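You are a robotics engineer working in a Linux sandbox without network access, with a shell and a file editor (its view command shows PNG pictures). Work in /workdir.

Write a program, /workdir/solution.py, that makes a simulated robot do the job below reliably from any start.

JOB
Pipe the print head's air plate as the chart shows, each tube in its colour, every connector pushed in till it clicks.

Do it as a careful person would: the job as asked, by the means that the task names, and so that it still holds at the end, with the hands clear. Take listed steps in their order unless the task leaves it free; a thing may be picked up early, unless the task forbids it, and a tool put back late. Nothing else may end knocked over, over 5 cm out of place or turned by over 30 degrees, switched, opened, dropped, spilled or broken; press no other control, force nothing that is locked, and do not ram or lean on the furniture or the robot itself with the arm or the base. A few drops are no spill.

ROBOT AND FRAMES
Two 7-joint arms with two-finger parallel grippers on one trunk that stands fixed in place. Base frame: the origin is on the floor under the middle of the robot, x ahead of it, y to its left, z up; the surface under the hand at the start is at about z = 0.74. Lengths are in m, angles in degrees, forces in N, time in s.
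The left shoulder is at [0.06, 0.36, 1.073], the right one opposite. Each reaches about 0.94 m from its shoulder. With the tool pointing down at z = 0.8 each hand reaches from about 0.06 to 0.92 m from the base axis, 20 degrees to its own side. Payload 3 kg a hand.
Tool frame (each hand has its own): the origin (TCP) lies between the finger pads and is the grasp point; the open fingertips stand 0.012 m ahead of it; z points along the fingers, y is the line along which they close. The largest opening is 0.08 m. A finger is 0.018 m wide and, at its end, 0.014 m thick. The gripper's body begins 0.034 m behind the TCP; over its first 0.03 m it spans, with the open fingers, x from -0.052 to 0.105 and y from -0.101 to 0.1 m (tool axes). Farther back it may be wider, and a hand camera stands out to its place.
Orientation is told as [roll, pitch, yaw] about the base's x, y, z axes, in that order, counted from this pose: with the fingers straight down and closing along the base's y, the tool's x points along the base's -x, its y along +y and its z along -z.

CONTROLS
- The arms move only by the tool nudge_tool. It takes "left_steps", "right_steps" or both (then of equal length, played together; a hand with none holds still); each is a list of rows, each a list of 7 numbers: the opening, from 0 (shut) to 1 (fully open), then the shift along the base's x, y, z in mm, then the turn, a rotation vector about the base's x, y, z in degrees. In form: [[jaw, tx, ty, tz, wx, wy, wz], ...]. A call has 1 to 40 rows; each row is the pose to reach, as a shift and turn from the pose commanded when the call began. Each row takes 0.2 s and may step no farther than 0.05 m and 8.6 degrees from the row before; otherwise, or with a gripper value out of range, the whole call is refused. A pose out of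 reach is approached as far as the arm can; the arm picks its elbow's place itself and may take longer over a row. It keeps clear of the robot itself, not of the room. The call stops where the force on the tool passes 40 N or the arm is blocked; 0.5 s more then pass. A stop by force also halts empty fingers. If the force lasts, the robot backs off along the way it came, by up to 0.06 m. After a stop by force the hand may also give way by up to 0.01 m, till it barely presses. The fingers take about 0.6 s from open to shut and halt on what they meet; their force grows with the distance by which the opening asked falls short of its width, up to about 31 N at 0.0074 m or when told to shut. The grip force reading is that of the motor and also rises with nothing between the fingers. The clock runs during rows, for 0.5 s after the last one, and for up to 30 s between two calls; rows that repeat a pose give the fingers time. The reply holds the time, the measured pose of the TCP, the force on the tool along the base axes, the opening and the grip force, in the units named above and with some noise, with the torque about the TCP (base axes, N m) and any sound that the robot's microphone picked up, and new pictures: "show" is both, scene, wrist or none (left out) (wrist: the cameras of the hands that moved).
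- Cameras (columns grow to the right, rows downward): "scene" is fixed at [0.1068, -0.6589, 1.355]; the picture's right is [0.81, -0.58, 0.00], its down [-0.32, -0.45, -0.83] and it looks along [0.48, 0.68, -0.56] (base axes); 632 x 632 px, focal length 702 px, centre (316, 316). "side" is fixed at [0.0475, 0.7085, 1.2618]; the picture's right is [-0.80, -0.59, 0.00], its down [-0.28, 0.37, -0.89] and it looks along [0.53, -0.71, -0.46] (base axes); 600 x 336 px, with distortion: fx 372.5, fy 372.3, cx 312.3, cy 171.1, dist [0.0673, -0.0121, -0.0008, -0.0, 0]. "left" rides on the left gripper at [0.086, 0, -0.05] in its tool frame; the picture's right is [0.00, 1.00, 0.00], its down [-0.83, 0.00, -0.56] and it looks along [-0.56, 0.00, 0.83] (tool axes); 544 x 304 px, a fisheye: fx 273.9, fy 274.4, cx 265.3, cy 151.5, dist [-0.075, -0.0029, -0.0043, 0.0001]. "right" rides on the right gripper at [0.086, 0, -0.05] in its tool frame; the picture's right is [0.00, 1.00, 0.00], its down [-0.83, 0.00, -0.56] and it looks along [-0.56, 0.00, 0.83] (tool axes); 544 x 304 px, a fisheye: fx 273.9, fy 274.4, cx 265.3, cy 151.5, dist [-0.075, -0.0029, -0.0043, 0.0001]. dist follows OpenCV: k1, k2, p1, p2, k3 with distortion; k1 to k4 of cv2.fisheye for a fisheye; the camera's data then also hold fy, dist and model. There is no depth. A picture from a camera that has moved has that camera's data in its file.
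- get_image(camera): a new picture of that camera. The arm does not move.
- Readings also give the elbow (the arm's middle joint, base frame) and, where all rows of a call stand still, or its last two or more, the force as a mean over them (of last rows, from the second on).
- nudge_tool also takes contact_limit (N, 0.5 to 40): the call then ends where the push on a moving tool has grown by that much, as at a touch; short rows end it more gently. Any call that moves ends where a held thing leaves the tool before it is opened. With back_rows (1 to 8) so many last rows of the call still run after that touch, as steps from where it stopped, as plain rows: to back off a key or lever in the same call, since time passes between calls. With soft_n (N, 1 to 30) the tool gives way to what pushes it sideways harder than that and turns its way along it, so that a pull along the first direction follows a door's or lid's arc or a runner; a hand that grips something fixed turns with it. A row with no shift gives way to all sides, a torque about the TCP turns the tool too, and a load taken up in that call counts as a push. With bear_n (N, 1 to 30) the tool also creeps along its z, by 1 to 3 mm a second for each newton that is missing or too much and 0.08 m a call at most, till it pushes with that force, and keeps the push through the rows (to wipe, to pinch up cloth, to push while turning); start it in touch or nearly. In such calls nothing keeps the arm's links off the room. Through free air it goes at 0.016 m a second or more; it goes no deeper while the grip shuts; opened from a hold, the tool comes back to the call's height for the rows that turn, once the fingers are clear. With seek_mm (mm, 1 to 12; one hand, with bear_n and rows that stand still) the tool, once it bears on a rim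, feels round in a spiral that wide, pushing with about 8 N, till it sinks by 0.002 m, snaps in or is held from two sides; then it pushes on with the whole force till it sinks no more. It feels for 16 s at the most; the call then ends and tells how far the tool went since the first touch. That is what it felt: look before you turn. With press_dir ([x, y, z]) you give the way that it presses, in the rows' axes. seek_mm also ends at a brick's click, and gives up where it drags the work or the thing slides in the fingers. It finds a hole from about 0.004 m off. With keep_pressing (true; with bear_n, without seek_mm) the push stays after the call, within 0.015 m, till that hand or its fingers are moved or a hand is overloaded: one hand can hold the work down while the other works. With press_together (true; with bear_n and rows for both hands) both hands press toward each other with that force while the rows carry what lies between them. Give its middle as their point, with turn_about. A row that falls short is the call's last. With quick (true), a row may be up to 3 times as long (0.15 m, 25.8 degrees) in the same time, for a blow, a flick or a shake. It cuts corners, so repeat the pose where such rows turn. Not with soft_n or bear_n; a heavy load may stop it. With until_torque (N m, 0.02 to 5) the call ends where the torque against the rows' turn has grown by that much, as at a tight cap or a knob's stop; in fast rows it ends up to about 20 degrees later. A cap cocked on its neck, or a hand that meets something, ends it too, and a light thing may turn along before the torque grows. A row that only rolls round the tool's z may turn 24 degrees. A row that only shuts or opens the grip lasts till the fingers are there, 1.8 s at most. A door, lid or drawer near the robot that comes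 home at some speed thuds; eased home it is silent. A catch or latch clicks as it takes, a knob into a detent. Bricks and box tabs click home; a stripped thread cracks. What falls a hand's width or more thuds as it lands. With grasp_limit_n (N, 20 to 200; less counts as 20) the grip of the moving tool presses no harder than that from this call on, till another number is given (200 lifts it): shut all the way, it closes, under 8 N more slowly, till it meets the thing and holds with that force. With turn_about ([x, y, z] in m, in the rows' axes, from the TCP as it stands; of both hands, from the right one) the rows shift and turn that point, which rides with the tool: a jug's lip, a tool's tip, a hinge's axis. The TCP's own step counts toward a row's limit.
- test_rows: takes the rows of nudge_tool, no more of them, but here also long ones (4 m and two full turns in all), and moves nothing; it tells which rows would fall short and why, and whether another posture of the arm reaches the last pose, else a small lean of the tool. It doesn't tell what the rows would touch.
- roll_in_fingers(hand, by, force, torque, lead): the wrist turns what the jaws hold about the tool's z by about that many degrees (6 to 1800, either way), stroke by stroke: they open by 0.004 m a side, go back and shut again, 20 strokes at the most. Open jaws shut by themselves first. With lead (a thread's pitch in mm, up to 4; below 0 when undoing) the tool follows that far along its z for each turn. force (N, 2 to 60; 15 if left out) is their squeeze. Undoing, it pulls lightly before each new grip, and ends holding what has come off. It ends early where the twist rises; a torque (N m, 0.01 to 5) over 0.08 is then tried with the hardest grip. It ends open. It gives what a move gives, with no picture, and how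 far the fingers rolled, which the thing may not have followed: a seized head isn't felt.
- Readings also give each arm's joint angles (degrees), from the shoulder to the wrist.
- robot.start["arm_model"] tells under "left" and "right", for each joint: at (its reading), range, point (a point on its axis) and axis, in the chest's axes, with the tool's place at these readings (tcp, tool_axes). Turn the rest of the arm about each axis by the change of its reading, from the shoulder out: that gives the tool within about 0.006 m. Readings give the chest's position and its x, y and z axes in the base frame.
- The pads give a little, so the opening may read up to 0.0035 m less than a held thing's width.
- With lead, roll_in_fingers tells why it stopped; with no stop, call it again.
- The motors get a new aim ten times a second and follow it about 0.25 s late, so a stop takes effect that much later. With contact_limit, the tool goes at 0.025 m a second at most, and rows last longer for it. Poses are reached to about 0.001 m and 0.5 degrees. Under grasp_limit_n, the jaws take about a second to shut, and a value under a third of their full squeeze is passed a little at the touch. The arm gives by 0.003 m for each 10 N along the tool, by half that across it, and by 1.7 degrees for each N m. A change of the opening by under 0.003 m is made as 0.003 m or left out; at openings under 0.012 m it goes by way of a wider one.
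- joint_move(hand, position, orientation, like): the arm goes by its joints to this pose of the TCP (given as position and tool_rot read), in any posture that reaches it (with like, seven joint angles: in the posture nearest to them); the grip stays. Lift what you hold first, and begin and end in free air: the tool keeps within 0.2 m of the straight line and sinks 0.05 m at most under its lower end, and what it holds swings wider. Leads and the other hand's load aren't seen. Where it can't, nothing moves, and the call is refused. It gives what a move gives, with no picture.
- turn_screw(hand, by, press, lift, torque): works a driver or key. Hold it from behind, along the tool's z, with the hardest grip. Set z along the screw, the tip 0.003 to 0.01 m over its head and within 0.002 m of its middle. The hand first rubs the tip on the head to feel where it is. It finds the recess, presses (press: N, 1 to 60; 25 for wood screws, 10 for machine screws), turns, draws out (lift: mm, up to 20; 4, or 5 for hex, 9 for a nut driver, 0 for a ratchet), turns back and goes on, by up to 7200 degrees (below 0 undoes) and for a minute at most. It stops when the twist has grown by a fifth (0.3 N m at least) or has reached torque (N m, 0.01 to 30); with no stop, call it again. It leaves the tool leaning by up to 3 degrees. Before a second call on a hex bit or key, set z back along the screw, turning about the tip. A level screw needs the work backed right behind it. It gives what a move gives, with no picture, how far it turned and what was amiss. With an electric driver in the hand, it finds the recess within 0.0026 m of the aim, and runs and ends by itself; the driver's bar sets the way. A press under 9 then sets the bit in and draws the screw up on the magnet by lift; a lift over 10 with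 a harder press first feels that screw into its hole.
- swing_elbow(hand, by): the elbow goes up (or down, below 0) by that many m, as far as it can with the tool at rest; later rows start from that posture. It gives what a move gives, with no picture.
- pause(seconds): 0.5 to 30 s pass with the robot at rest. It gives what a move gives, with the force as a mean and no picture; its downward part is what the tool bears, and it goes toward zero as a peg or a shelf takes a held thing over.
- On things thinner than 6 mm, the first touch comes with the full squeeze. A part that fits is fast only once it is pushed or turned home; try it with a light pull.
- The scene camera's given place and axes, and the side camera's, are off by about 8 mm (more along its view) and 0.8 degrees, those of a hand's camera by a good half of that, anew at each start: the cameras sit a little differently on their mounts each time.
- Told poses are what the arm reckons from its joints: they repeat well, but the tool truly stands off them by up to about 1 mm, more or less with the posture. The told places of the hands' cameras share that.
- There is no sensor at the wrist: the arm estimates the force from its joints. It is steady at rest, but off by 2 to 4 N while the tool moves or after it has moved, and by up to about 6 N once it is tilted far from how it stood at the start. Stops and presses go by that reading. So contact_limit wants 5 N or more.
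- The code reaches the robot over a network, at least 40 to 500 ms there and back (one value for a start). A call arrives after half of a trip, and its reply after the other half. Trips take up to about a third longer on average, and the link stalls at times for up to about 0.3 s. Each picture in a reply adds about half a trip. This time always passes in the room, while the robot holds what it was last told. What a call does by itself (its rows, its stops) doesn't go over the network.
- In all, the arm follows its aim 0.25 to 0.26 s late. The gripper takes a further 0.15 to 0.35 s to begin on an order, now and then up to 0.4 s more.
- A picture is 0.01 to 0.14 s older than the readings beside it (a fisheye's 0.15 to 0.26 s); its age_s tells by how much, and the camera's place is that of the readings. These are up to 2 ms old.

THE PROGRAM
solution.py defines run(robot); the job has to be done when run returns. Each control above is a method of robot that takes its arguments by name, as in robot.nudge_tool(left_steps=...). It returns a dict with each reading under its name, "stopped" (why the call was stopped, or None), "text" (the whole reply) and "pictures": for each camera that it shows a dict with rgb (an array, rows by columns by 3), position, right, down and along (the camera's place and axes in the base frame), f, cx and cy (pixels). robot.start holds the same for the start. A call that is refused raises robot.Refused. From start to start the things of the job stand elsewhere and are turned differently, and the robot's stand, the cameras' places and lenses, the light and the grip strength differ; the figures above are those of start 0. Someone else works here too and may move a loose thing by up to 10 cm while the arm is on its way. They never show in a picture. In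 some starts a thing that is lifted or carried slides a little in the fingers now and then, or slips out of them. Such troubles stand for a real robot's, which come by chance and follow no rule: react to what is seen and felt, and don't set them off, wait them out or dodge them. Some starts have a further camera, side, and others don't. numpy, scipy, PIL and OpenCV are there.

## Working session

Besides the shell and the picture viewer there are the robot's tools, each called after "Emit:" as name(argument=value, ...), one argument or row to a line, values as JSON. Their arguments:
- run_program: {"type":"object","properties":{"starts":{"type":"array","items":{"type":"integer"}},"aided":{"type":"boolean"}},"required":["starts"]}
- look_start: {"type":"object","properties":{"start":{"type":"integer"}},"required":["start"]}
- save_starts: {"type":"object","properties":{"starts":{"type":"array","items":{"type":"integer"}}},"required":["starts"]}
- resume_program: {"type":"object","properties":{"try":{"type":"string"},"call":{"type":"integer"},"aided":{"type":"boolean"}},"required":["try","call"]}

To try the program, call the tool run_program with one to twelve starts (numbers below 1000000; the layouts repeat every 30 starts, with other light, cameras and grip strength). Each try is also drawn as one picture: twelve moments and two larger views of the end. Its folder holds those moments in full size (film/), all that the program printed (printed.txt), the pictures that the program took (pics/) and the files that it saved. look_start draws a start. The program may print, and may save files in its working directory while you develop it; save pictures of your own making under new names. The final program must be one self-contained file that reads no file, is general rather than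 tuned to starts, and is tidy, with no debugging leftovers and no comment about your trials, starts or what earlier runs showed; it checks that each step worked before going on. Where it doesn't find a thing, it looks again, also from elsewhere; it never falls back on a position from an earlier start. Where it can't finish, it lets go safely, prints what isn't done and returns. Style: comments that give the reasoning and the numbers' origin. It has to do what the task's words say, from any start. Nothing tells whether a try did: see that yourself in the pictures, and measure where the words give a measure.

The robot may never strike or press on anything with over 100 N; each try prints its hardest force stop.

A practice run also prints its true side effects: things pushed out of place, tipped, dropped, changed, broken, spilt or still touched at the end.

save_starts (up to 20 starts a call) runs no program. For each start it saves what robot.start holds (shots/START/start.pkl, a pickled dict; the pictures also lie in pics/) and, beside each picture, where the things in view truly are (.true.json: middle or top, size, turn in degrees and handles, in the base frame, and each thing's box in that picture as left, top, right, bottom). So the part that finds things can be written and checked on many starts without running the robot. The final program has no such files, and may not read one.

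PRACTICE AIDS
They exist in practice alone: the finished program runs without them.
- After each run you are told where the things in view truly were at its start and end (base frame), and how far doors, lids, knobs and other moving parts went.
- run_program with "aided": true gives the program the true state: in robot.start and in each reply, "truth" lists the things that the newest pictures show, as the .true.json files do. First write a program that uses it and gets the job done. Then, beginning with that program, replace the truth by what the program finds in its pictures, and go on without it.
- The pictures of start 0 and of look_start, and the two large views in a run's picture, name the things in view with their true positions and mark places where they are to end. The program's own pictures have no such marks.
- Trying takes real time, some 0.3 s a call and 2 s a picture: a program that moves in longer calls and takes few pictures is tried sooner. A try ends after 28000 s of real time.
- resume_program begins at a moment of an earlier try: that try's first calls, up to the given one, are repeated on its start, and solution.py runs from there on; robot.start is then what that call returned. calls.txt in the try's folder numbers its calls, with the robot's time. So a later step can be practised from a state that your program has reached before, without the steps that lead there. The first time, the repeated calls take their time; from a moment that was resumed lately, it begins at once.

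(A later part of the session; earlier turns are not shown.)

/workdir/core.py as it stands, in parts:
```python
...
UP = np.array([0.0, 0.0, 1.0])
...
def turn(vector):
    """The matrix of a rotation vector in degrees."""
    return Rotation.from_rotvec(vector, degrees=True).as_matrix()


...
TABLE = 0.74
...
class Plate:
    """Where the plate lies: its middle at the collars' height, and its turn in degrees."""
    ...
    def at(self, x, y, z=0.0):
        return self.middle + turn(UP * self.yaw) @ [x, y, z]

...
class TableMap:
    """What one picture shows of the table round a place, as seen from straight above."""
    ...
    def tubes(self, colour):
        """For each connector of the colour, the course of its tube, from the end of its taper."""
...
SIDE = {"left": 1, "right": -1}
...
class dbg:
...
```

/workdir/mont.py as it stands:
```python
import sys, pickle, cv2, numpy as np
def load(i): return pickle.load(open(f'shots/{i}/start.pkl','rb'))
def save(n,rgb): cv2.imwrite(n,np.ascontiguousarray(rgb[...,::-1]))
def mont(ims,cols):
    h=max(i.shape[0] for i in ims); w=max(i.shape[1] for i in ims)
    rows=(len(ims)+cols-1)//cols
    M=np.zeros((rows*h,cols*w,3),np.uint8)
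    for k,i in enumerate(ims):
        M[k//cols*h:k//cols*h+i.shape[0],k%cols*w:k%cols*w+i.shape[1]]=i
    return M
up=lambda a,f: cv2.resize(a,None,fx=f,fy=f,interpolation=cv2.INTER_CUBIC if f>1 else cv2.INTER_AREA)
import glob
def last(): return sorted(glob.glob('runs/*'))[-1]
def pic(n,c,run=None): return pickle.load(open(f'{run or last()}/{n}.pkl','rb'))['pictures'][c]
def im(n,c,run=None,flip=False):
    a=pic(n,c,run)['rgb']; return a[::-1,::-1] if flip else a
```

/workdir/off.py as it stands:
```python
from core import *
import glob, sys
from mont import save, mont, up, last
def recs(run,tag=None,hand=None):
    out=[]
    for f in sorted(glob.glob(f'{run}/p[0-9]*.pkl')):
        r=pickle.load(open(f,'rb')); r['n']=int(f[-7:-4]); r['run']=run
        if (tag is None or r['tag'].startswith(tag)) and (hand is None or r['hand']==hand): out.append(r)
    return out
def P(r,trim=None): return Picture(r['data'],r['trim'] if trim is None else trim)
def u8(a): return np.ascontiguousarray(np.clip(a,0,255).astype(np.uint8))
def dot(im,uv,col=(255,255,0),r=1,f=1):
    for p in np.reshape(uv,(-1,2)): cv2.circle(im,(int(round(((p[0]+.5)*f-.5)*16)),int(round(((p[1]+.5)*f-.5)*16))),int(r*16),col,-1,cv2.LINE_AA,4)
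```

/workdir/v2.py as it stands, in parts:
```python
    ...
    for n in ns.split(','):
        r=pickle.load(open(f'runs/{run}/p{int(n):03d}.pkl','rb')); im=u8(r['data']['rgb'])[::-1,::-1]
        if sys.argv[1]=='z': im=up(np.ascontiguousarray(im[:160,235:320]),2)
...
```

Emit:
run_program(
  starts=[2,7,15],
  aided=true,
)

```text
start 2: the program ran to its end; ended at 570 s after 306 calls; force stops 1, the hardest at 60 N; side effects: air pluga is still touched; air tube green is still touched; air tube orange is still touched; picture: runs/023_start2/film.png
truly, at the start (base frame, m): black air tube middle [0.371, 0.271, 0.743]; black tube connector middle [0.331, 0.174, 0.746], turned 8.0 degrees; black tube connector middle [0.37, 0.166, 0.746], turned 158.0 degrees; green air tube middle [0.663, 0.336, 0.745]; green tube connector middle [0.624, 0.243, 0.746], turned -29.0 degrees; green tube connector middle [0.663, 0.234, 0.747], turned -38.0 degrees; orange air tube middle [0.557, 0.268, 0.743]; orange tube connector middle [0.526, 0.168, 0.746], turned 16.0 degrees; orange tube connector middle [0.566, 0.165, 0.746], turned 12.0 degrees; green air tube middle [0.423, -0.457, 0.743]; green tube connector middle [0.407, -0.354, 0.746], turned 26.0 degrees; green tube connector middle [0.447, -0.355, 0.746], turned 166.0 degrees; orange air tube middle [0.544, -0.439, 0.743]; orange tube connector middle [0.488, -0.35, 0.746], turned 124.0 degrees; orange tube connector middle [0.526, -0.336, 0.746], turned 39.0 degrees; green air tube middle [0.452, 0.302, 0.743]
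truly, at the end (base frame, m): black air tube middle [0.493, -0.001, 0.88]; black tube connector middle [0.456, -0.025, 0.81], turned -54.0 degrees; black tube connector middle [0.454, 0.045, 0.81], turned -65.0 degrees; green air tube middle [0.587, -0.061, 0.95]; green tube connector middle [0.52, -0.085, 0.916], turned -65.0 degrees; green tube connector middle [0.607, -0.033, 0.811], turned -123.0 degrees; orange air tube middle [0.518, -0.061, 0.887]; orange tube connector middle [0.443, -0.094, 0.81], turned -95.0 degrees; orange tube connector middle [0.606, 0.025, 0.81], turned -109.0 degrees; green air tube middle [0.423, -0.457, 0.743]; green tube connector middle [0.407, -0.354, 0.746], turned 26.0 degrees; green tube connector middle [0.447, -0.355, 0.746], turned 166.0 degrees; orange air tube middle [0.544, -0.439, 0.743]; orange tube connector middle [0.488, -0.35, 0.746], turned 124.0 degrees; orange tube connector middle [0.526, -0.336, 0.746], turned 39.0 degrees; green air tube middle [0.559, -0.022, 0.859]
not done: a move was stopped: stopped in row 4 (right hand): the force on the tool passed its limit at 60 N (the readings are from after the stop); the commanded pose is now the measured one

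start 7: the program ran to its end; ended at 686 s after 365 calls; force stops 0; side effects: air pluga is still touched; picture: runs/023_start7/film.png
truly, at the start (base frame, m): black air tube middle [0.463, 0.202, 0.743]; black tube connector middle [0.461, 0.097, 0.746], turned 29.0 degrees; black tube connector middle [0.5, 0.104, 0.746], turned 180.0 degrees; green air tube middle [0.726, 0.204, 0.744]; green tube connector middle [0.749, 0.103, 0.746], turned 27.0 degrees; green tube connector middle [0.787, 0.117, 0.746], turned 26.0 degrees; orange air tube middle [0.665, 0.173, 0.745]; orange tube connector middle [0.636, 0.072, 0.746], turned -6.0 degrees; orange tube connector middle [0.676, 0.069, 0.746], turned -1.0 degrees; green air tube middle [0.474, -0.526, 0.743]; green tube connector middle [0.485, -0.422, 0.746], turned 11.0 degrees; green tube connector middle [0.523, -0.434, 0.746], turned 152.0 degrees; orange air tube middle [0.562, -0.518, 0.743]; orange tube connector middle [0.587, -0.417, 0.746], turned 78.0 degrees; orange tube connector middle [0.623, -0.434, 0.746], turned -6.0 degrees; green air tube middle [0.601, 0.171, 0.743]
truly, at the end (base frame, m): black air tube middle [0.594, -0.095, 0.872]; black tube connector middle [0.556, -0.125, 0.81], turned -47.0 degrees; black tube connector middle [0.554, -0.054, 0.809], turned -65.0 degrees; green air tube middle [0.641, -0.193, 0.902]; green tube connector middle [0.58, -0.255, 0.81], turned -56.0 degrees; green tube connector middle [0.707, -0.132, 0.809], turned -110.0 degrees; orange air tube middle [0.614, -0.121, 0.896]; orange tube connector middle [0.543, -0.193, 0.81], turned -96.0 degrees; orange tube connector middle [0.706, -0.074, 0.81], turned -112.0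 degrees; green air tube middle [0.474, -0.526, 0.743]; green tube connector middle [0.485, -0.422, 0.746], turned 11.0 degrees; green tube connector middle [0.523, -0.434, 0.746], turned 152.0 degrees; orange air tube middle [0.735, -0.145, 0.956]; orange tube connector middle [0.707, -0.197, 1.019], turned -147.0 degrees; orange tube connector middle [0.721, -0.089, 0.808], turned 47.0 degrees; green air tube middle [0.66, -0.12, 0.865]
not done: a move was stopped: stopped in row 15 (left hand): the held thing left the tool; the commanded pose is now the measured one

start 15: the program ran to its end; ended at 130 s after 76 calls; force stops 0; side effects: air tube black is still touched; picture: runs/023_start15/film.png
truly, at the start (base frame, m): black air tube middle [0.309, 0.187, 0.744]; black tube connector middle [0.275, 0.088, 0.746], turned 166.0 degrees; black tube connector middle [0.315, 0.084, 0.746], turned 172.0 degrees; green air tube middle [0.628, 0.303, 0.743]; green tube connector middle [0.572, 0.215, 0.746], turned -3.0 degrees; green tube connector middle [0.609, 0.2, 0.746], turned 148.0 degrees; orange air tube middle [0.493, 0.308, 0.743]; orange tube connector middle [0.476, 0.205, 0.746], turned 30.0 degrees; orange tube connector middle [0.516, 0.207, 0.746], turned 30.0 degrees; green air tube middle [0.367, -0.423, 0.743]; green tube connector middle [0.366, -0.318, 0.746], turned 18.0 degrees; green tube connector middle [0.405, -0.326, 0.746], turned 159.0 degrees; orange air tube middle [0.459, -0.443, 0.743]; orange tube connector middle [0.438, -0.34, 0.746], turned 103.0 degrees; orange tube connector middle [0.478, -0.34, 0.746], turned 19.0 degrees; green air tube middle [0.356, 0.265, 0.743]
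truly, at the end (base frame, m): black air tube middle [0.411, 0.023, 0.947]; black tube connector middle [0.36, -0.016, 0.916], turned -56.0 degrees; black tube connector middle [0.404, 0.045, 0.809], turned -61.0 degrees; green air tube middle [0.628, 0.303, 0.743]; green tube connector middle [0.572, 0.215, 0.746], turned -3.0 degrees; green tube connector middle [0.609, 0.2, 0.746], turned 148.0 degrees; orange air tube middle [0.493, 0.308, 0.743]; orange tube connector middle [0.476, 0.205, 0.746], turned 30.0 degrees; orange tube connector middle [0.516, 0.207, 0.746], turned 30.0 degrees; green air tube middle [0.367, -0.423, 0.743]; green tube connector middle [0.366, -0.318, 0.746], turned 18.0 degrees; green tube connector middle [0.405, -0.326, 0.746], turned 159.0 degrees; orange air tube middle [0.459, -0.443, 0.743]; orange tube connector middle [0.438, -0.34, 0.746], turned 103.0 degrees; orange tube connector middle [0.478, -0.34, 0.746], turned 19.0 degrees; green air tube middle [0.356, 0.265, 0.743]
not done: no black connector hangs where it should
```

```bash
cd /workdir && cat > lg.sh <<'E'
#!/bin/sh
# lg.sh run [from call] : the log, shortened
sed -e 's/ STOP row \([0-9]*\) (\(.\)[a-z]* hand): / STOP \2\1 /' -e 's/the force on the tool //' -e 's/it sank and bears again, or is held from two side/sank/' -e 's/changed by as much as was as*/contact/' -e 's/ real [0-9]*//' -e 's/ op [0-9.]* q \[[^]]*\]//g' -e 's/ true \[[^]]*\]//' -e 's/heard: //' -e 's/ tilt [0-9]* op/ op/' -e 's/ \[\]$//' -e 's/ op 0.01[12][0-9]*$//' -e 's/^  *//' -e 's/\(== [A-Z ]* call [0-9]* t [0-9.]*\).*/\1/' runs/$1/log.txt | grep -v "^pinched\|STOP l[0-9]* contact$\|^calibrated" | cut -c1-150 | tr '\n' '|' | sed 's/|==/\n==/g' | tail -n ${2:-9}; echo
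E
./lg.sh 023_start2; ./lg.sh 023_start7;  ./lg.sh 023_start15
```

```text
== AIR call 23 t 43.1|best left black 0.0 [0.355,0.287,0.744] -101.906 0.118|over -0.5 0.661|locate 42 off [-2.6,-8.4,-1.7] tilt [-2.2,0.6] 0.6 0.88 tilt 3|held 46 [10.2,-4.4]|port AIR 2 [0.814,-0.756,0.565]|held 54 [10.4,-6.3] tip [-0.509,-0.64,1.361] |call 56 103.8 STOP r5 sank ['snap']|held 56 [10.4,-6.3] tip [-0.8,1.2,-11.0] snap|locate 66 off [1.0,-4.7,1.2] tilt [-11.7,-2.2] 0.45 0.78 tilt 12|held 70 [10.3,-4.7]|port P 2 [0.389,-0.542,0.064]|held 83 [10.4,-5.1] tip [0.102,-0.741,1.261] |call 84 151.9 STOP r5 sank ['snap']|held 84 [10.4,-5.1] tip [0.1,0.2,-10.3] snap
== SQUEEGEE DOWN call 91 t 163.0|best left green 0.0 [0.429,0.312,0.744] -77.6889 0.118|over 0.0 0.9006|locate 110 off [-4.4,-8.9,-2.7] tilt [-2.5,0.8] 1.0 0.9 |held 114 [9.4,-4.7] |port SQUEEGEE DOWN 2 [-0.071,-0.724,0.126]|held 122 [9.5,-5.5] tip [-0.4,-0.7,1.9]  |held 124 [9.5,-5.5] tip [-0.4,0.3,-6.4]  |call 126 238.2 STOP  ['snap']|call 126 OFF right 0.0081 0 [16,46,30,109,39,-8,-68]|call 127 OFF right 0.0081 0 [16,46,30,109,39,-7,-68]|held 127 [9.5,-5.5] tip [-0.3,0.2,-10.9] snap |call 129 OFF right 0.007 0 [8,42,36,118,39,-10,-69]|locate 137 off [5.6,-7.9,-3.3] tilt [-9.7,-3.0] 1.0 0.9 |held 141 [8.5,-3.6] |port 1A 2 [0.284,-0.403,-0.245]|held 154 [8.4,-4.0] tip [-0.2,-0.6,2.5]  |call 155 289.1 STOP r5 sank ['snap']|held 155 [8.4,-4.0] tip [0.4,-1.5,-10.3] snap 
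== SQUEEGEE UP call 167 t 308.4|best left orange 0.0 [0.535,0.283,0.744] -96.6896 0.118|over 1.0 0.9053|locate 186 off [0.6,-6.9,2.9] tilt [-2.1,0.7] 1.0 0.9 tilt 3|held 190 [9.9,-5.9]|port SQUEEGEE UP 2 [-0.036,-0.55,-0.211]|held 198 [10.2,-5.5] tip [-0.0,-0.4,2.0] |call 200 374.4 STOP r5 sank|held 200 [10.2,-5.5] tip [-0.4,-0.1,-6.4] |call 202 378.3 STOP  ['snap']|call 202 OFF right 0.0085 0 [1,47,43,112,65,-12,-104]|call 203 OFF right 0.0085 0 [2,46,42,112,65,-10,-103]|held 203 [10.2,-5.5] tip [-0.1,-0.2,-10.5] snap|locate 213 off [4.8,-9.3,1.7] tilt [-10.3,-4.0] 1.0 0.91 tilt 11|held 217 [9.1,-5.9]|port 1B 2 [0.015,-0.843,0.383]|held 229 [9.3,-4.8] tip [-0.975,0.393,1.375] |call 230 425.2 STOP r5 sank ['snap']|held 230 [9.3,-4.8] tip [0.0,-0.1,-10.5] snap
== FLOOD DOWN call 242 t 444.1|best left green 0.25 [0.68,0.352,0.744] -115.3622 0.123|over 0.0 0.8392|locate 261 off [-8.3,-9.2,-2.7] tilt [-1.9,0.4] 1.0 0.88 tilt 3|held 265 [8.1,-5.9]|port FLOOD DOWN 2 [0.078,-0.787,-0.058]|held 273 [7.9,-2.6] tip [-0.6,-0.2,2.5] |call 275 513.7 STOP r5 sank|held 275 [7.9,-2.6] tip [-2.9,-4.8,-6.4] |held 280 [8.1,-6.8] tip [1.6,2.4,1.8] |call 282 529.9 STOP r5 sank|held 282 [8.1,-6.8] tip [-0.4,-1.0,-6.9] |call 284 533.9 STOP  ['snap']|call 284 OFF right 0.0093 0 [-10,46,49,116,72,-9,-116]|call 285 OFF right 0.0092 0 [-9,45,47,116,72,-8,-114]|held 285 [8.1,-6.8] tip [-0.3,-0.5,-9.6] snap|locate 295 off [4.2,-3.8,-0.6] tilt [-8.7,-2.3] 0.76 0.83 tilt 9|held 299 [8.4,-4.0]|call 305 569.5 STOP r4 passed its limit at 60 N (t|TROUBLE a move was stopped: stopped in row 4 (right hand): passed its limit at 60 N (the readings are from after the stop); the commanded pose is now |call 305 t 569.5 l [0.46,0.36,1.119] [0,0,-90] r [0.521,-0.092,0.925] [-5,-39,110]|
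== AIR call 24 t 44.7|best left black 0.0 [0.442,0.214,0.744] -79.0095 0.118|over -2.5 0.7633|locate 43 off [-4.9,-9.1,-2.4] tilt [-2.0,0.6] 0.59 0.86 tilt 3|held 47 [9.1,-6.2]|port AIR 2 [-0.35,0.102,0.302]|held 55 [9.2,-6.2] tip [0.6,0.0,2.1] |call 57 107.2 STOP r5 sank ['snap']|held 57 [9.2,-6.2] tip [0.0,-0.2,-10.3] snap|locate 67 off [5.0,-4.3,-4.4] tilt [-10.3,-2.4] 0.73 0.93 tilt 11|held 71 [8.3,-5.1]|port P 2 [-0.51,0.136,0.42]|held 84 [8.3,-5.4] tip [-0.2,-0.4,2.2] |call 85 155.1 STOP r5 sank ['snap']|held 85 [8.3,-5.4] tip [0.1,-0.6,-10.2] snap
== SQUEEGEE DOWN call 92 t 167.1|best left green 0.0 [0.587,0.19,0.744] -107.9458 0.118|over -0.5 0.8655|locate 111 off [-5.9,-9.0,-3.4] tilt [-3.0,1.8] 0.98 0.9 |held 115 [8.8,-4.7] |port SQUEEGEE DOWN 2 [-0.467,0.063,0.418]|held 123 [8.6,-4.4] tip [-0.3,-0.5,1.8]  |call 125 232.8 STOP r5 sank ['snap']|held 125 [8.6,-4.4] tip [0.4,0.4,-10.1] snap |locate 135 off [6.1,-7.3,-5.5] tilt [-9.9,-3.4] 0.99 0.92 |held 139 [8.0,-5.1] |port 1A 2 [-0.636,0.136,0.5]|held 152 [8.0,-5.1] tip [0.2,0.0,2.0]  |call 153 286.6 STOP r5 sank ['snap']|held 153 [8.0,-5.1] tip [-0.1,0.1,-9.1] snap 
== SQUEEGEE UP call 165 t 306.4|best left orange 0.0 [0.644,0.188,0.744] -95.9046 0.118|over 0.0 0.8446|locate 184 off [-2.5,-3.2,8.4] tilt [-1.7,-0.2] 1.0 0.88 tilt 3|held 188 [8.9,-7.7]|port SQUEEGEE UP 2 [-0.153,0.249,0.273]|held 196 [9.3,-7.0] tip [0.0,-0.7,1.6] |call 198 370.8 STOP r5 sank ['snap']|held 198 [9.3,-7.0] tip [-0.0,0.0,-10.2] snap|locate 208 off [5.2,-7.7,7.4] tilt [-10.0,-3.2] 1.0 0.96 tilt 11|held 212 [8.1,-4.0]|port 1B 2 [-0.338,0.384,0.48]|held 224 [7.9,-5.9] tip [-0.1,0.2,2.4] |call 225 420.3 STOP r5 sank|held 225 [7.9,-5.9] tip [0.9,2.7,-6.6] |call 227 423.9 STOP r13 changed by as much as was  ['snap']|held 227 [7.9,-5.9] tip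 [0.6,2.6,-9.8] snap
== FLOOD DOWN call 239 t 444.2|best left green 0.0 [0.658,0.164,0.744] -34.8582 0.118|over -1.0 0.8854|locate 258 off [-3.9,-6.7,-2.9] tilt [-3.1,1.3] 0.98 0.85 tilt 3|held 262 [9.0,-4.7]|port FLOOD DOWN 2 [-0.567,-0.224,0.795]|held 270 [6.7,-5.1] tip [-0.5,0.0,2.7] |call 272 510.2 STOP r5 sank ['snap']|held 272 [6.7,-5.1] tip [1.0,1.5,-8.4] snap|locate 282 off [1.9,-8.3,-0.6] tilt [-11.3,-4.1] 0.87 0.85 tilt 12|held 286 [6.4,-4.7]|port 2A 2 [-0.443,0.104,0.747]|held 299 [6.3,-4.7] tip [0.0,-0.2,1.5] |call 300 563.9 STOP r5 sank|held 300 [6.3,-4.7] tip [-0.2,0.2,-8.9] |call 302 567.6 STOP  ['snap']|call 302 OFF right 0.0086 0 [-46,45,48,118,7,49,-124]|call 303 OFF right 0.0086 0 [-46,45,48,118,7,49,-124]|held 303 [6.3,-4.7] tip [0.0,0.3,-10.4] snap
== FLOOD UP call 315 t 591.1|best left orange inf|best right orange 0.0 [0.568,-0.458,0.744] 64.0361 0.048|over 0.0 0.8878|call 327 614.3 STOP r9 contact|locate 338 off [2.3,9.9,-6.8] tilt [-1.7,1.9] 1.0 0.92 tilt 3|handed call 343 t 645.8 l [0.502,-0.038,1.16] [72,90,178] r [0.5,-0.019,1.36] [0,-20,90]|call 347 652.4 STOP  ['thud']|locate 359 off [-17.4,-35.9,-36.6] tilt [12.6,-0.2] 0.82 0.89 tilt 13|held 363 [7.0,-4.4]|call 364 685.2 STOP l15 the held thing left the tool; the commanded pose  ['thud']|TROUBLE a move was stopped: stopped in row 15 (left hand): the held thing left the tool; the commanded pose is now the measured one|call 364 t 685.2 l [0.728,-0.15,1.248] [42,0,-155] r [0.705,-0.2,1.026] [0,-37,60]|
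== AIR call 24 t 43.3|best left black -1.0 [0.292,0.201,0.744] -102.0753 0.118|over -1.0 0.7654|locate 43 off [-3.3,-9.2,-0.9] tilt [0.1,1.9] 0.62 0.89 tilt 2|held 47 [9.0,-6.3]|port AIR 2 [-0.63,-0.176,0.426]|held 55 [8.9,-5.9] tip [0.4,-0.3,2.5] |call 56 SHORT left  (row 1: the arm would meet the other arm; short by 0.006 m and 0.0 degrees)|call 56 OFF left 0.0059 0 [7,-15,31,150,84,24,-189]|call 57 105.0 STOP r5 sank ['snap']|held 57 [8.9,-5.9] tip [0.5,0.4,-10.2] snap|locate 67 off [5.8,11.4,-2.9] tilt [-11.0,-8.9] 0.45 0.48 tilt 10|locate 71 off [1.8,-4.8,-0.9] tilt [-10.2,-2.2] 0.41 0.78 tilt 10|locate 75 off [3.5,17.5,-3.8] tilt [-10.4,-4.7] 0.48 0.49 tilt 10|TROUBLE no black connector hangs where it should|call 75 t 129.6 l [0.401,0.01,1.019] [42,0,-155] r [0.425,-0.064,0.979] [0,-25,100]|
```

```bash
cd /workdir && cat > v4.py <<'E'
from off import *
# v4.py cols run:n,n ... ; hand pictures or scene pictures by number
ims=[]
for a in sys.argv[2:]:
    run,ns=a.split(':'); run=glob.glob(f'runs/*{run}')[0] if '_' in run else sorted(glob.glob(f'runs/*_start{run}'))[-1]
    for n in ns.split(','):
        f=glob.glob(f'{run}/s{int(n):03d}_*.png')
        if f: im=up(cv2.imread(f[0])[...,::-1],304/632*1.78)[int(os.environ.get('Y',110)):][:304].copy(); tag=f[0].split('_')[-1]
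        else: r=pickle.load(open(f'{run}/p{int(n):03d}.pkl','rb')); im=u8(r['data']['rgb'])[::-1,::-1].copy(); tag=r['tag']
        cv2.putText(im,f"{run[5:]} {n} {tag}",(3,im.shape[0]-6),0,.45,(255,255,0),1); ims.append(im)
save('v/a.png',mont(ims,int(sys.argv[1])))
E
ls runs/023_start2 | grep "^s[0-9]" | tr '\n' ' '; ls runs/023_start2/p{15,16,23,24,29,30}*.pkl | sed 's/.*\/p//;s/.pkl//' | tr '\n' ' '; python3 v4.py 3 2:160,162,167,235,237,242,293,295,299,306
```

```text
s162_comb.png s237_comb.png s306_end.png 151 160 167 169 235 242 244 249 293 295 299 ls: cannot access 'runs/023_start2/p30*.pkl': No such file or directory
```

View /workdir/v/a.png

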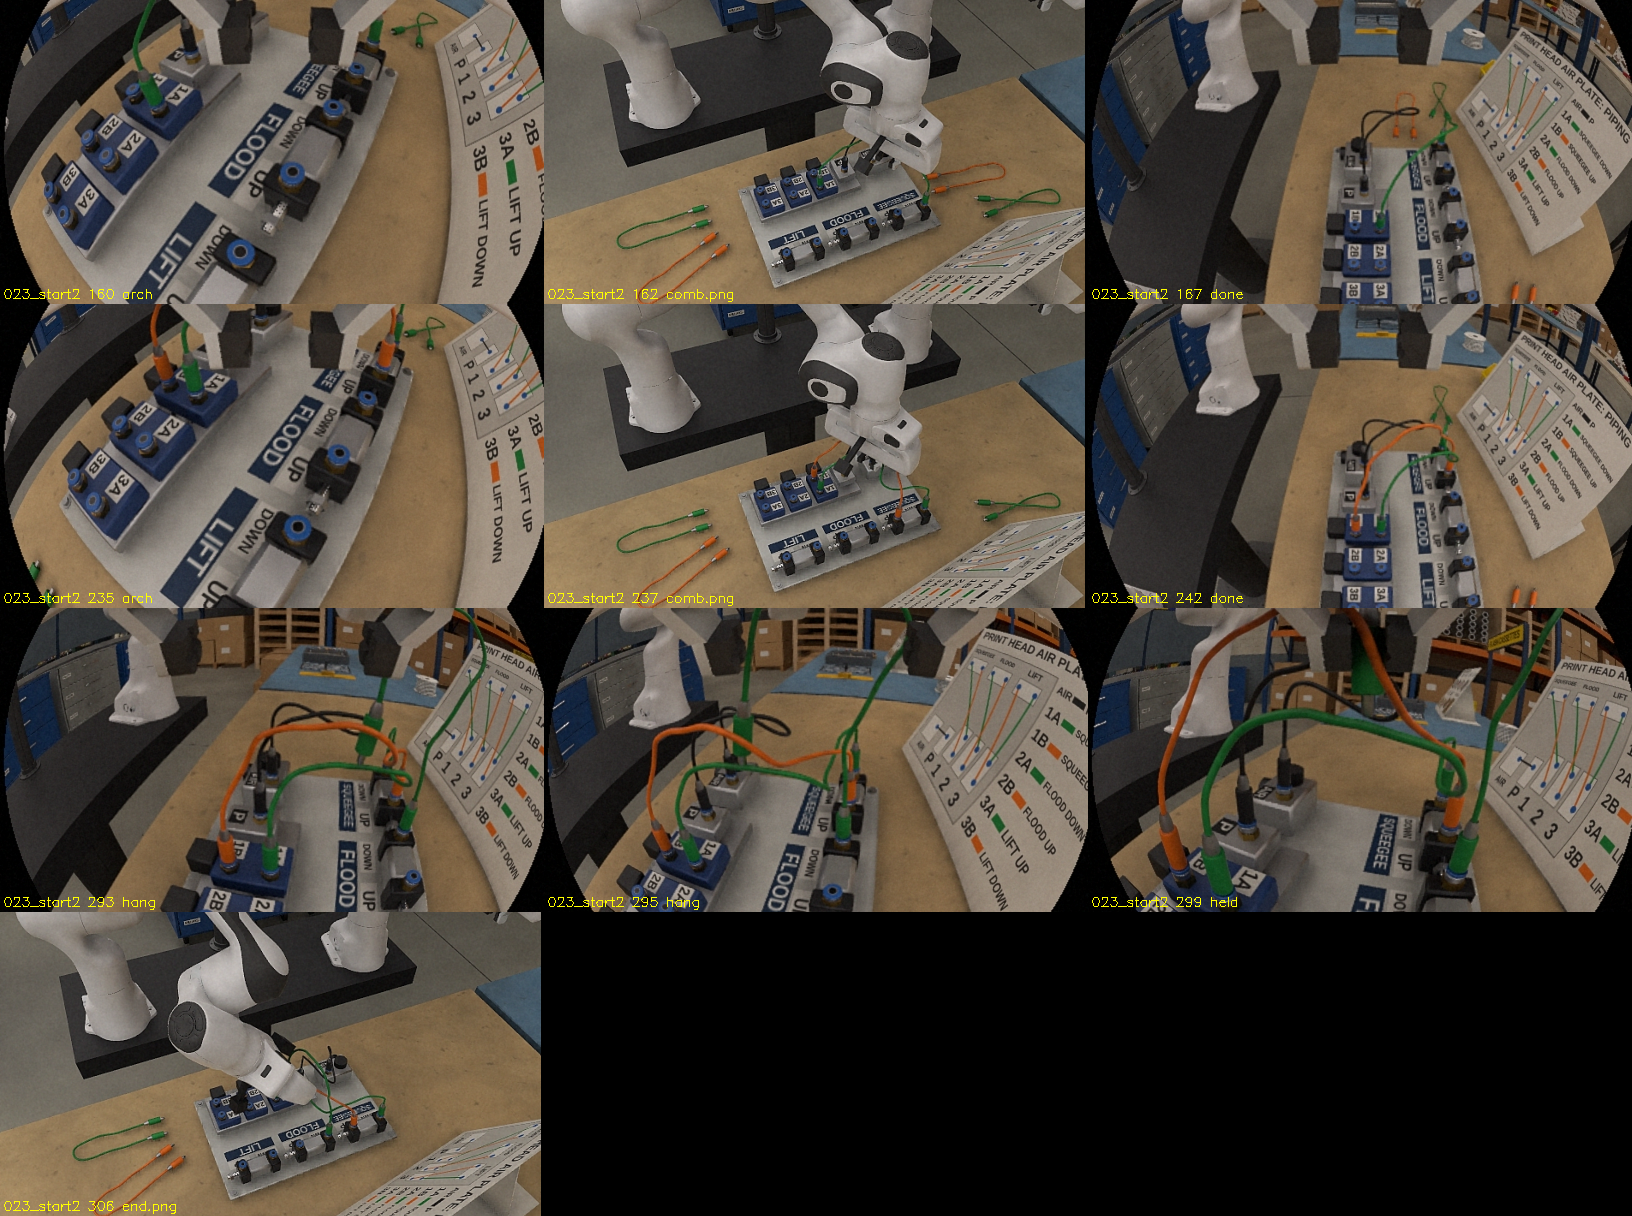

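```bash
cd /workdir && ls runs/023_start7 | grep "^s[0-9]\|^p3[3-6]" | tr '\n' ' '; python3 - <<'E'
import cv2,glob,pickle
from off import *
ims=[]
for f in sorted(glob.glob('runs/023_start7/s3[4-9]*.png')):
    im=cv2.imread(f)[...,::-1][:480,60:604].copy(); cv2.putText(im,f[-14:],(3,14),0,.45,(255,255,0),1); ims.append(im)
save('v/a.png',mont(ims,2))
E
```

```text
p336.pkl p338.pkl p341.pkl p357.pkl p359.pkl p363.pkl s160_comb.png s234_comb.png s310_comb.png s342_hand.png s346_letgo.png s350_turned.png s365_end.png 
```

View /workdir/v/a.png

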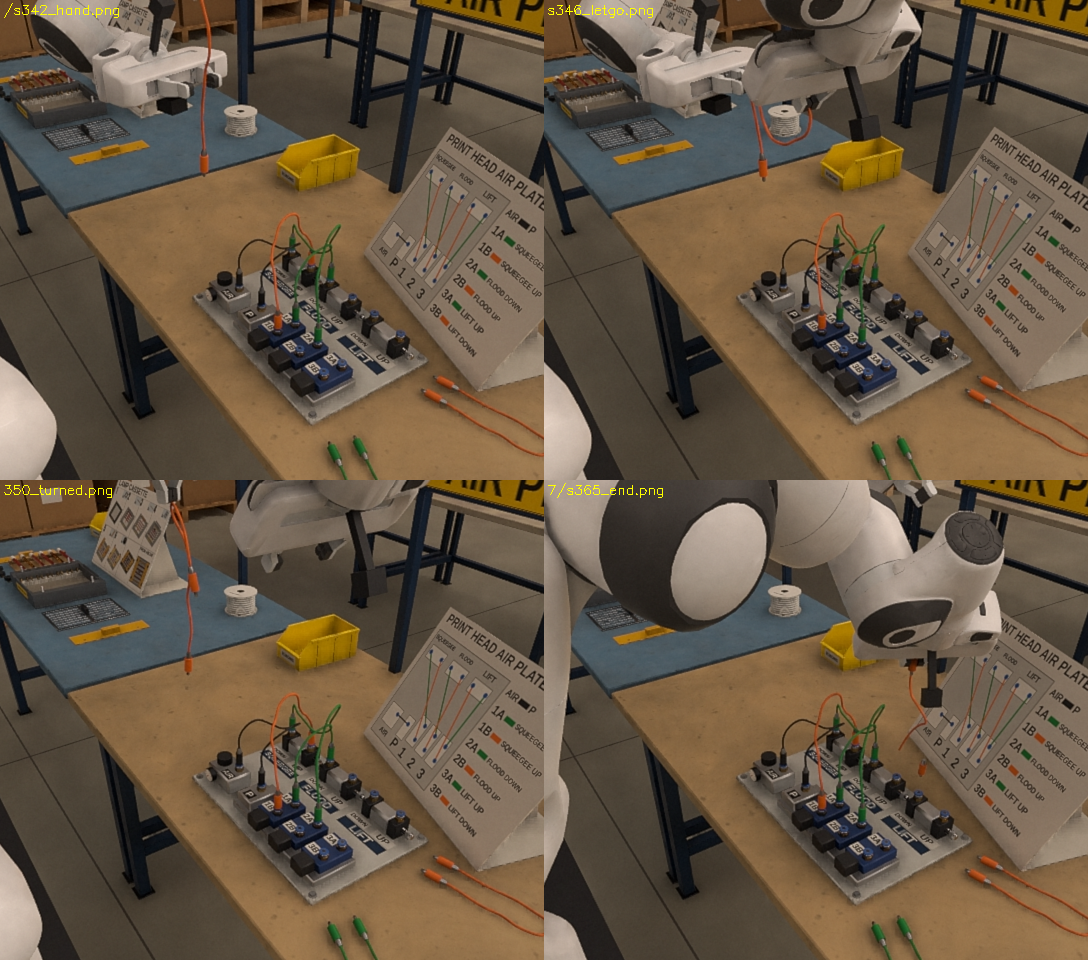

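```bash
cd /workdir && cat > t30.py <<'E'
from off import *
import re
dbg.say=lambda *a:None
for run in ('021_start1','021_start2','023_start2','023_start7','023_start15'):
    m,yaw=pickle.load(open(f'runs/{run}/cal.pkl','rb'))[:2]; plate=Plate(m,yaw)
    best=[l.split() for l in open(f'runs/{run}/log.txt') if ' best ' in l]
    for r,b in zip(recs('runs/'+run,'table'),best):
        if b[3]=='inf': continue
        pt=np.array(eval(b[4])); side=SIDE[r['hand']]; mid=np.r_[plate.at(0,.32*side)[:2],TABLE]
        T=TableMap(P(r),mid,(.36,.24))
        path=min((p for p,c in T.tubes(b[2])),key=lambda p:np.linalg.norm(p[:24]-pt,axis=1).min())
        hd=np.degrees(np.unwrap(np.arctan2(*(path[2:]-path[:-2])[:,1::-1].T)))
        print(run,b[1],b[2],(hd[::5]-hd[0]).round().astype(int).tolist())
E
python3 t30.py; python3 v4.py 3 7:341,357,359,363,315,239
```

```text
021_start1 left black [0, 0, 4, -9, 10, 4, -60, -127, -172, -174, -181, -183, -177]
021_start1 left green [0, 1, 3, -9, 5, 2, -60, -125, -177, -177, -184, -187, -182]
021_start1 left orange [0, -4, -4, 5, -16, -11, -67, -135, -187, -192, -185, -183, -185]
021_start2 left black [0, -1, 1, -11, 6, 3, -62, -122, -178, -175, -185, -188, -185]
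021_start2 left green [0, -3, -3, -11, 1, -3, -67, -132, -179, -179, -189, -190, -184]
021_start2 left orange [0, -3, -3, 7, -8, -1, -55, -122, -180, -188, -183, -183, -182]
023_start2 left black [0, -3, 2, -8, 9, 2, -58, -122, -178, -178, -184, -185, -182]
023_start2 left green [0, -1, -1, -12, 5, -5, -68, -131, -179, -176, -189, -189, -184]
023_start2 left orange [0, 8, 1, 17, -2, 6, -49, -115, -171, -182, -175, -173, -179]
023_start2 left green [0, -5, -5, 8, -1, 5, 79, 148, 197, 203, 218, 215, 210]
023_start7 left black [0, 8, 8, 2, 16, 5, -60, -120, -169, -166, -176, -178, -173]
023_start7 left green [0, 1, 1, -5, 8, 3, -61, -122, -176, -174, -184, -188, -178]
023_start7 left orange [0, -3, -4, 4, -9, -7, -58, -123, -186, -195, -186, -183, -180]
023_start7 left green [0, 8, 12, -2, 12, 6, -57, -117, -175, -172, -180, -183, -172]
023_start7 right orange [0, -6, -6, 4, -15, 6, 54, 126, 169, 172, 182, 180, 179]
023_start15 left black [0, -14, -12, -22, -8, -9, -66, -130, -182, -179, -196, -197, -196]
```

View /workdir/v/a.png

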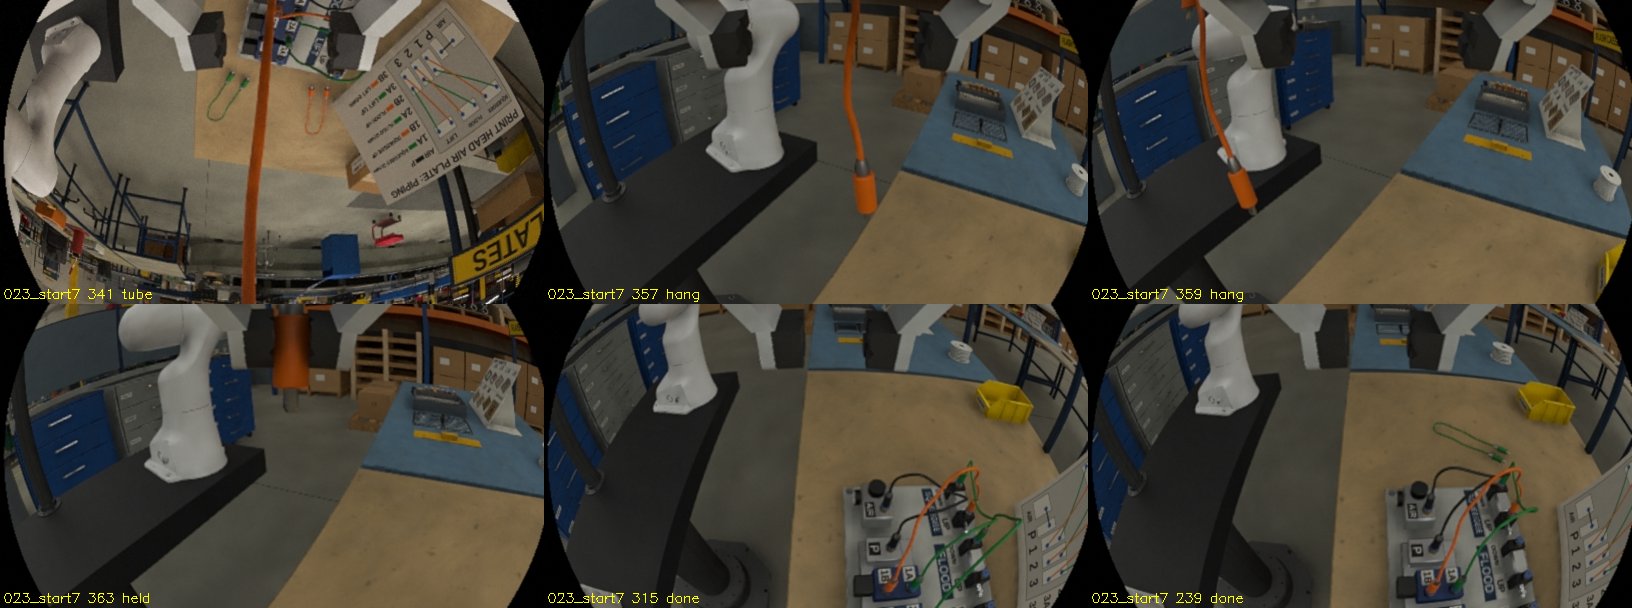

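```bash
cd /workdir && cat > rod.py <<'E'
import numpy as np
from scipy.optimize import minimize
from scipy.spatial.transform import Rotation as Ro
N=22; ds=.33/N
def rest(f):
    s=np.arange(N+1)*ds; k=np.clip((.0375-np.abs(s-.165))/ds+.5,0,1); q=np.zeros((N+1,3)); q[:,1]=f*np.pi*k/k.sum(); return q   # bends z toward +x
def fk(q,R0,p0):
    "q (...,N+1,3); frames: z tangent, x = inside of the U. Returns nodes and frames (last = far connector)"
    M=Ro.from_rotvec(q.reshape(-1,3)).as_matrix().reshape(*q.shape,3); R=R0; Rs=[]
    for i in range(q.shape[-2]): R=R@M[...,i,:,:]; Rs.append(R)
    Rs=np.stack(Rs,-3); P=p0+np.cumsum(Rs[...,:-1,:,2]*ds,-2); return np.concatenate([np.broadcast_to(p0,P[...,:1,:].shape),P],-2),Rs
class Rod:
    def __init__(s,B=4e-4,mc=.4,gj=.75,f=1): s.B,s.mc,s.gj,s.q0=B,mc,gj,rest(f)     # B=EI/w, mc = connector weight in m of tube
    def solve(s,q,R0,p0,end=None,extra=None,i0=0):
        K=np.array([1,1,s.gj])*s.B/ds; q0=s.q0[i0:]
        def E(Q):
            P,R=fk(Q,R0,p0); e=.5*(K*(Q-q0)**2).sum((-1,-2))+ds*((P[...,1:,2]+P[...,:-1,2])/2).sum(-1)
            if end is None: e=e+s.mc*(P[...,-1,2]+.023*R[...,-1,2,2])
            else: e=e+3e3*((P[...,-1,:]-end[0])**2).sum(-1)+.5*((R[...,-1,:,:]-end[1])**2).sum((-1,-2))
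            e=e+2e2*(np.minimum(P[...,2]-(-9 if end is None else -.03),0)**2).sum(-1)
            return e+(extra(P) if extra else 0)
        n=q.size; D=np.r_[np.zeros((1,n)),np.eye(n)*1e-6].reshape(n+1,*q.shape)
        def fg(x): e=E(x.reshape(q.shape)+D)*100; return e[0],(e[1:]-e[0])/1e-6
        r=minimize(fg,q.ravel(),jac=True,method='L-BFGS-B',options=dict(maxiter=400,maxcor=30,ftol=1e-10)); s.e=r.fun; return r.x.reshape(q.shape)
def rz(a): return Ro.from_euler('z',a,degrees=True).as_matrix()
def hang(rod,n,alpha):
    "n free segments from a level grip along +x; alpha: U's inside about the tangent from straight down"
    R0=Ro.from_euler('x',alpha,degrees=True).as_matrix()@np.array([[0,0,-1],[0,1,0],[1,0,0]]).T
    q=np.zeros((n+1,3)); q=rod.solve(q,R0,np.zeros(3),i0=N-n); P,R=fk(q,R0,np.zeros(3)); return ((P[-1]+.023*R[-1,:,2])*1000).round(),np.degrees(R[-1,:2,2]).round(),round(np.degrees(np.arctan2(R[-1,1,0],R[-1,0,0])))
def ends(D,a1,a2): return rz(a2),(np.array([D,0,0]),np.diag([-1,1,-1.])@rz(a1))
def planar(rod,D,a):
    q=np.zeros((N+1,3)); q[:,:2]=np.pi/(N+1)*np.array([np.sin(np.radians(a)),np.cos(np.radians(a))]); R0,end=ends(D,a,a)
    return rod.solve(q,R0,np.zeros(3),end,lambda P:50*(P[...,1]**2).sum(-1))
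def arch(rod,D,a,a1,a2,q=None):
    q=planar(rod,D,a) if q is None else q
    for t in (.5,1): R0,end=ends(D,a+(a1-a)*t,a+(a2-a)*t); q=rod.solve(q,R0,np.zeros(3),end,(lambda P:5*(P[...,1]**2).sum(-1)) if t<1 else None)
    return q
def desc(q,a2): P=fk(q,rz(a2),np.zeros(3))[0]*1000; return f"y {P[:,1].min():.0f}..{P[:,1].max():.0f} z {P[:,2].max():.0f}"
def pushed(rod,D,a1,a2,q,y):
    R0,end=ends(D,a1,a2); q=rod.solve(q,R0,np.zeros(3),end,lambda P:30*(P[...,N//2,1]-y)**2+30*(P[...,N//2,2]-.03)**2); return rod.solve(q,R0,np.zeros(3),end)
if __name__=='__main__':
    for B,mc,f in ((4e-4,.4,1),(8e-4,.8,1),(4e-4,.8,1),(4e-4,.4,.5),(16e-4,1.6,1),(2e-4,.4,1)):
        r=Rod(B,mc,.75,f); print(B,mc,f,'long',*hang(r,15,-132),'short',*hang(r,6,132))
E
time python3 rod.py; grep -h "locate\|hover" runs/023_start2/log.txt | head -3; python3 - <<'E'
from off import *
# measured hangs, in the frame of the left hand's heading
for run,H in (('023_start2',25),('023_start7',25),('021_start2',40)):
    rs=recs('runs/'+run,'hang','right')
    for a,b in zip(rs[::2],rs[1::2]):
        L=np.array(b['reply']['left_position']); ts=[t for t in b['truth'] if 'connector' in t['name'] and t['centre'][2]>.87]
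        print(run,b['n'],[( ((t['centre']-L)@turn(UP*H)*1000).round().astype(int).tolist(),t['tilt']) for t in ts])
E
```

```text
0.0004 0.4 1 long [  24.  -16. -228.] [-0. -0.] -159 short [  35.   -0. -102.] [ 4. -0.] 48
0.0008 0.8 1 long [  25.  -18. -223.] [-0. -0.] -175 short [  36.    0. -102.] [4. 0.] 48
0.0004 0.8 1 long [  21.   -7. -239.] [-0. -0.] -112 short [  23.   -0. -107.] [ 1. -0.] 48
0.0004 0.4 0.5 long [  31.   -8. -239.] [ 0. -0.] -85 short [  35.   -0. -102.] [ 4. -0.] 48
0.0016 1.6 1 long [  25.  -19. -220.] [-1. -0.] 176 short [  37.    0. -101.] [5. 0.] 48
0.0002 0.4 1 long [  19.   -6. -241.] [-0. -0.] -99 short [  22.   -0. -107.] [ 1. -0.] 48
  locate 42 off [-2.6,-8.4,-1.7] tilt [-2.2,0.6] 0.6 0.88 true [-0.4, 0.5, -1.3] tilt 3
  locate 66 off [1.0,-4.7,1.2] tilt [-11.7,-2.2] 0.45 0.78 true [-0.2, -0.1, 0.0] tilt 12
  locate 110 off [-4.4,-8.9,-2.7] tilt [-2.5,0.8] 1.0 0.9 
023_start2 42 [([-51, -8, -99], 13), ([29, -6, -223], 3)]
023_start2 66 [([-48, -5, -101], 12)]
023_start2 110 []
023_start2 137 []
023_start2 186 [([-47, -10, -105], 12), ([32, -7, -219], 3)]
023_start2 213 [([-47, -11, -105], 11)]
023_start2 261 [([-46, -3, -107], 10), ([21, -5, -220], 3)]
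023_start2 295 [([-45, -6, -107], 9)]
023_start7 43 [([-46, -8, -104], 11), ([26, -7, -223], 3)]
023_start7 67 [([-45, -6, -105], 11)]
023_start7 111 []
023_start7 135 []
023_start7 184 [([-48, -6, -102], 12), ([31, -2, -212], 3)]
023_start7 208 [([-45, -9, -103], 11)]
023_start7 258 [([-49, -8, -100], 13), ([29, -6, -223], 3)]
023_start7 282 [([-49, -9, -100], 12)]
023_start7 359 [([3, -24, -257], 13), ([-31, -6, -118], 6)]
021_start2 42 [([-50, -7, -95], 15), ([33, -7, -225], 3)]
021_start2 75 [([-48, -6, -96], 14)]
021_start2 134 []
021_start2 159 []
021_start2 204 [([-50, -6, -97], 14), ([33, -5, -225], 3)]
021_start2 229 [([-49, -8, -98], 13)]
021_start2 239 [([-47, -8, -99], 12)]
021_start2 249 [([-47, -8, -99], 12)]
021_start2 259 [([-45, -7, -101], 11)]
real	0m0.563s
user	0m0.799s
sys	0m0.062s
```

```bash
cd /workdir && ls runs/023_start7/film runs/023_start15/film runs/023_start2/film | tr '\n' ' '; python3 - <<'E'
from off import *
r=pickle.load(open('runs/023_start7/p043.pkl','rb')); print([{k:v for k,v in t.items() if k!='box'} for t in r['truth'] if 'black air' in t['name']], r['reply']['left_position'])
E
grep -h "== \|locate" runs/023_start7/log.txt | cut -c1-40 | head -3; for n in 43 111 184 258; do grep "^$n " runs/023_start7/calls.txt; done; for n in 42 110 186 261; do grep "^$n " runs/023_start2/calls.txt; done;  grep "^43 " runs/023_start15/calls.txt
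```

```text
runs/023_start15/film: 00_0s.png 01_11s.png 02_23s.png 03_37s.png 04_50s.png 05_60s.png 06_78s.png 07_90s.png 08_100s.png 09_114s.png 10_127s.png 11_130s.png  runs/023_start2/film: 00_0s.png 01_27s.png 02_52s.png 03_90s.png 04_117s.png 05_146s.png 06_184s.png 07_234s.png 08_294s.png 09_395s.png 10_486s.png 11_570s.png  runs/023_start7/film: 00_0s.png 01_40s.png 02_67s.png 03_107s.png 04_151s.png 05_191s.png 06_264s.png 07_332s.png 08_461s.png 09_612s.png 10_650s.png 11_686s.png [{'name': 'black air tube', 'centre': [0.468, 0.088, 1.175], 'corners': [[0.504, 0.106, 1.2], [0.504, 0.106, 1.2], [0.414, 0.061, 1.166], [0.414, 0.061, 1.166]], 'top_z': 1.243}] [0.4485, 0.0869, 1.2504]
== AIR call 24 t 44.7 real 37 l [0.46,0.
  locate 43 off [-4.9,-9.1,-2.4] tilt [-
  locate 67 off [5.0,-4.3,-4.4] tilt [-1
43 81.7 s get_image
111 206.2 s get_image
184 344.9 s get_image
258 484.2 s get_image
42 78.7 s get_image
110 197.2 s get_image
186 344.3 s get_image
261 482.5 s get_image
43 80.6 s get_image
```

```bash
cd /workdir && python3 - <<'E'
from mont import *
fs=['runs/023_start15/film/06_78s.png','runs/023_start2/film/10_486s.png','runs/023_start7/film/10_650s.png']
save('v/a.png',mont([cv2.imread(f)[...,::-1][:420] for f in fs],3))
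E
```

```text
(no output)
```

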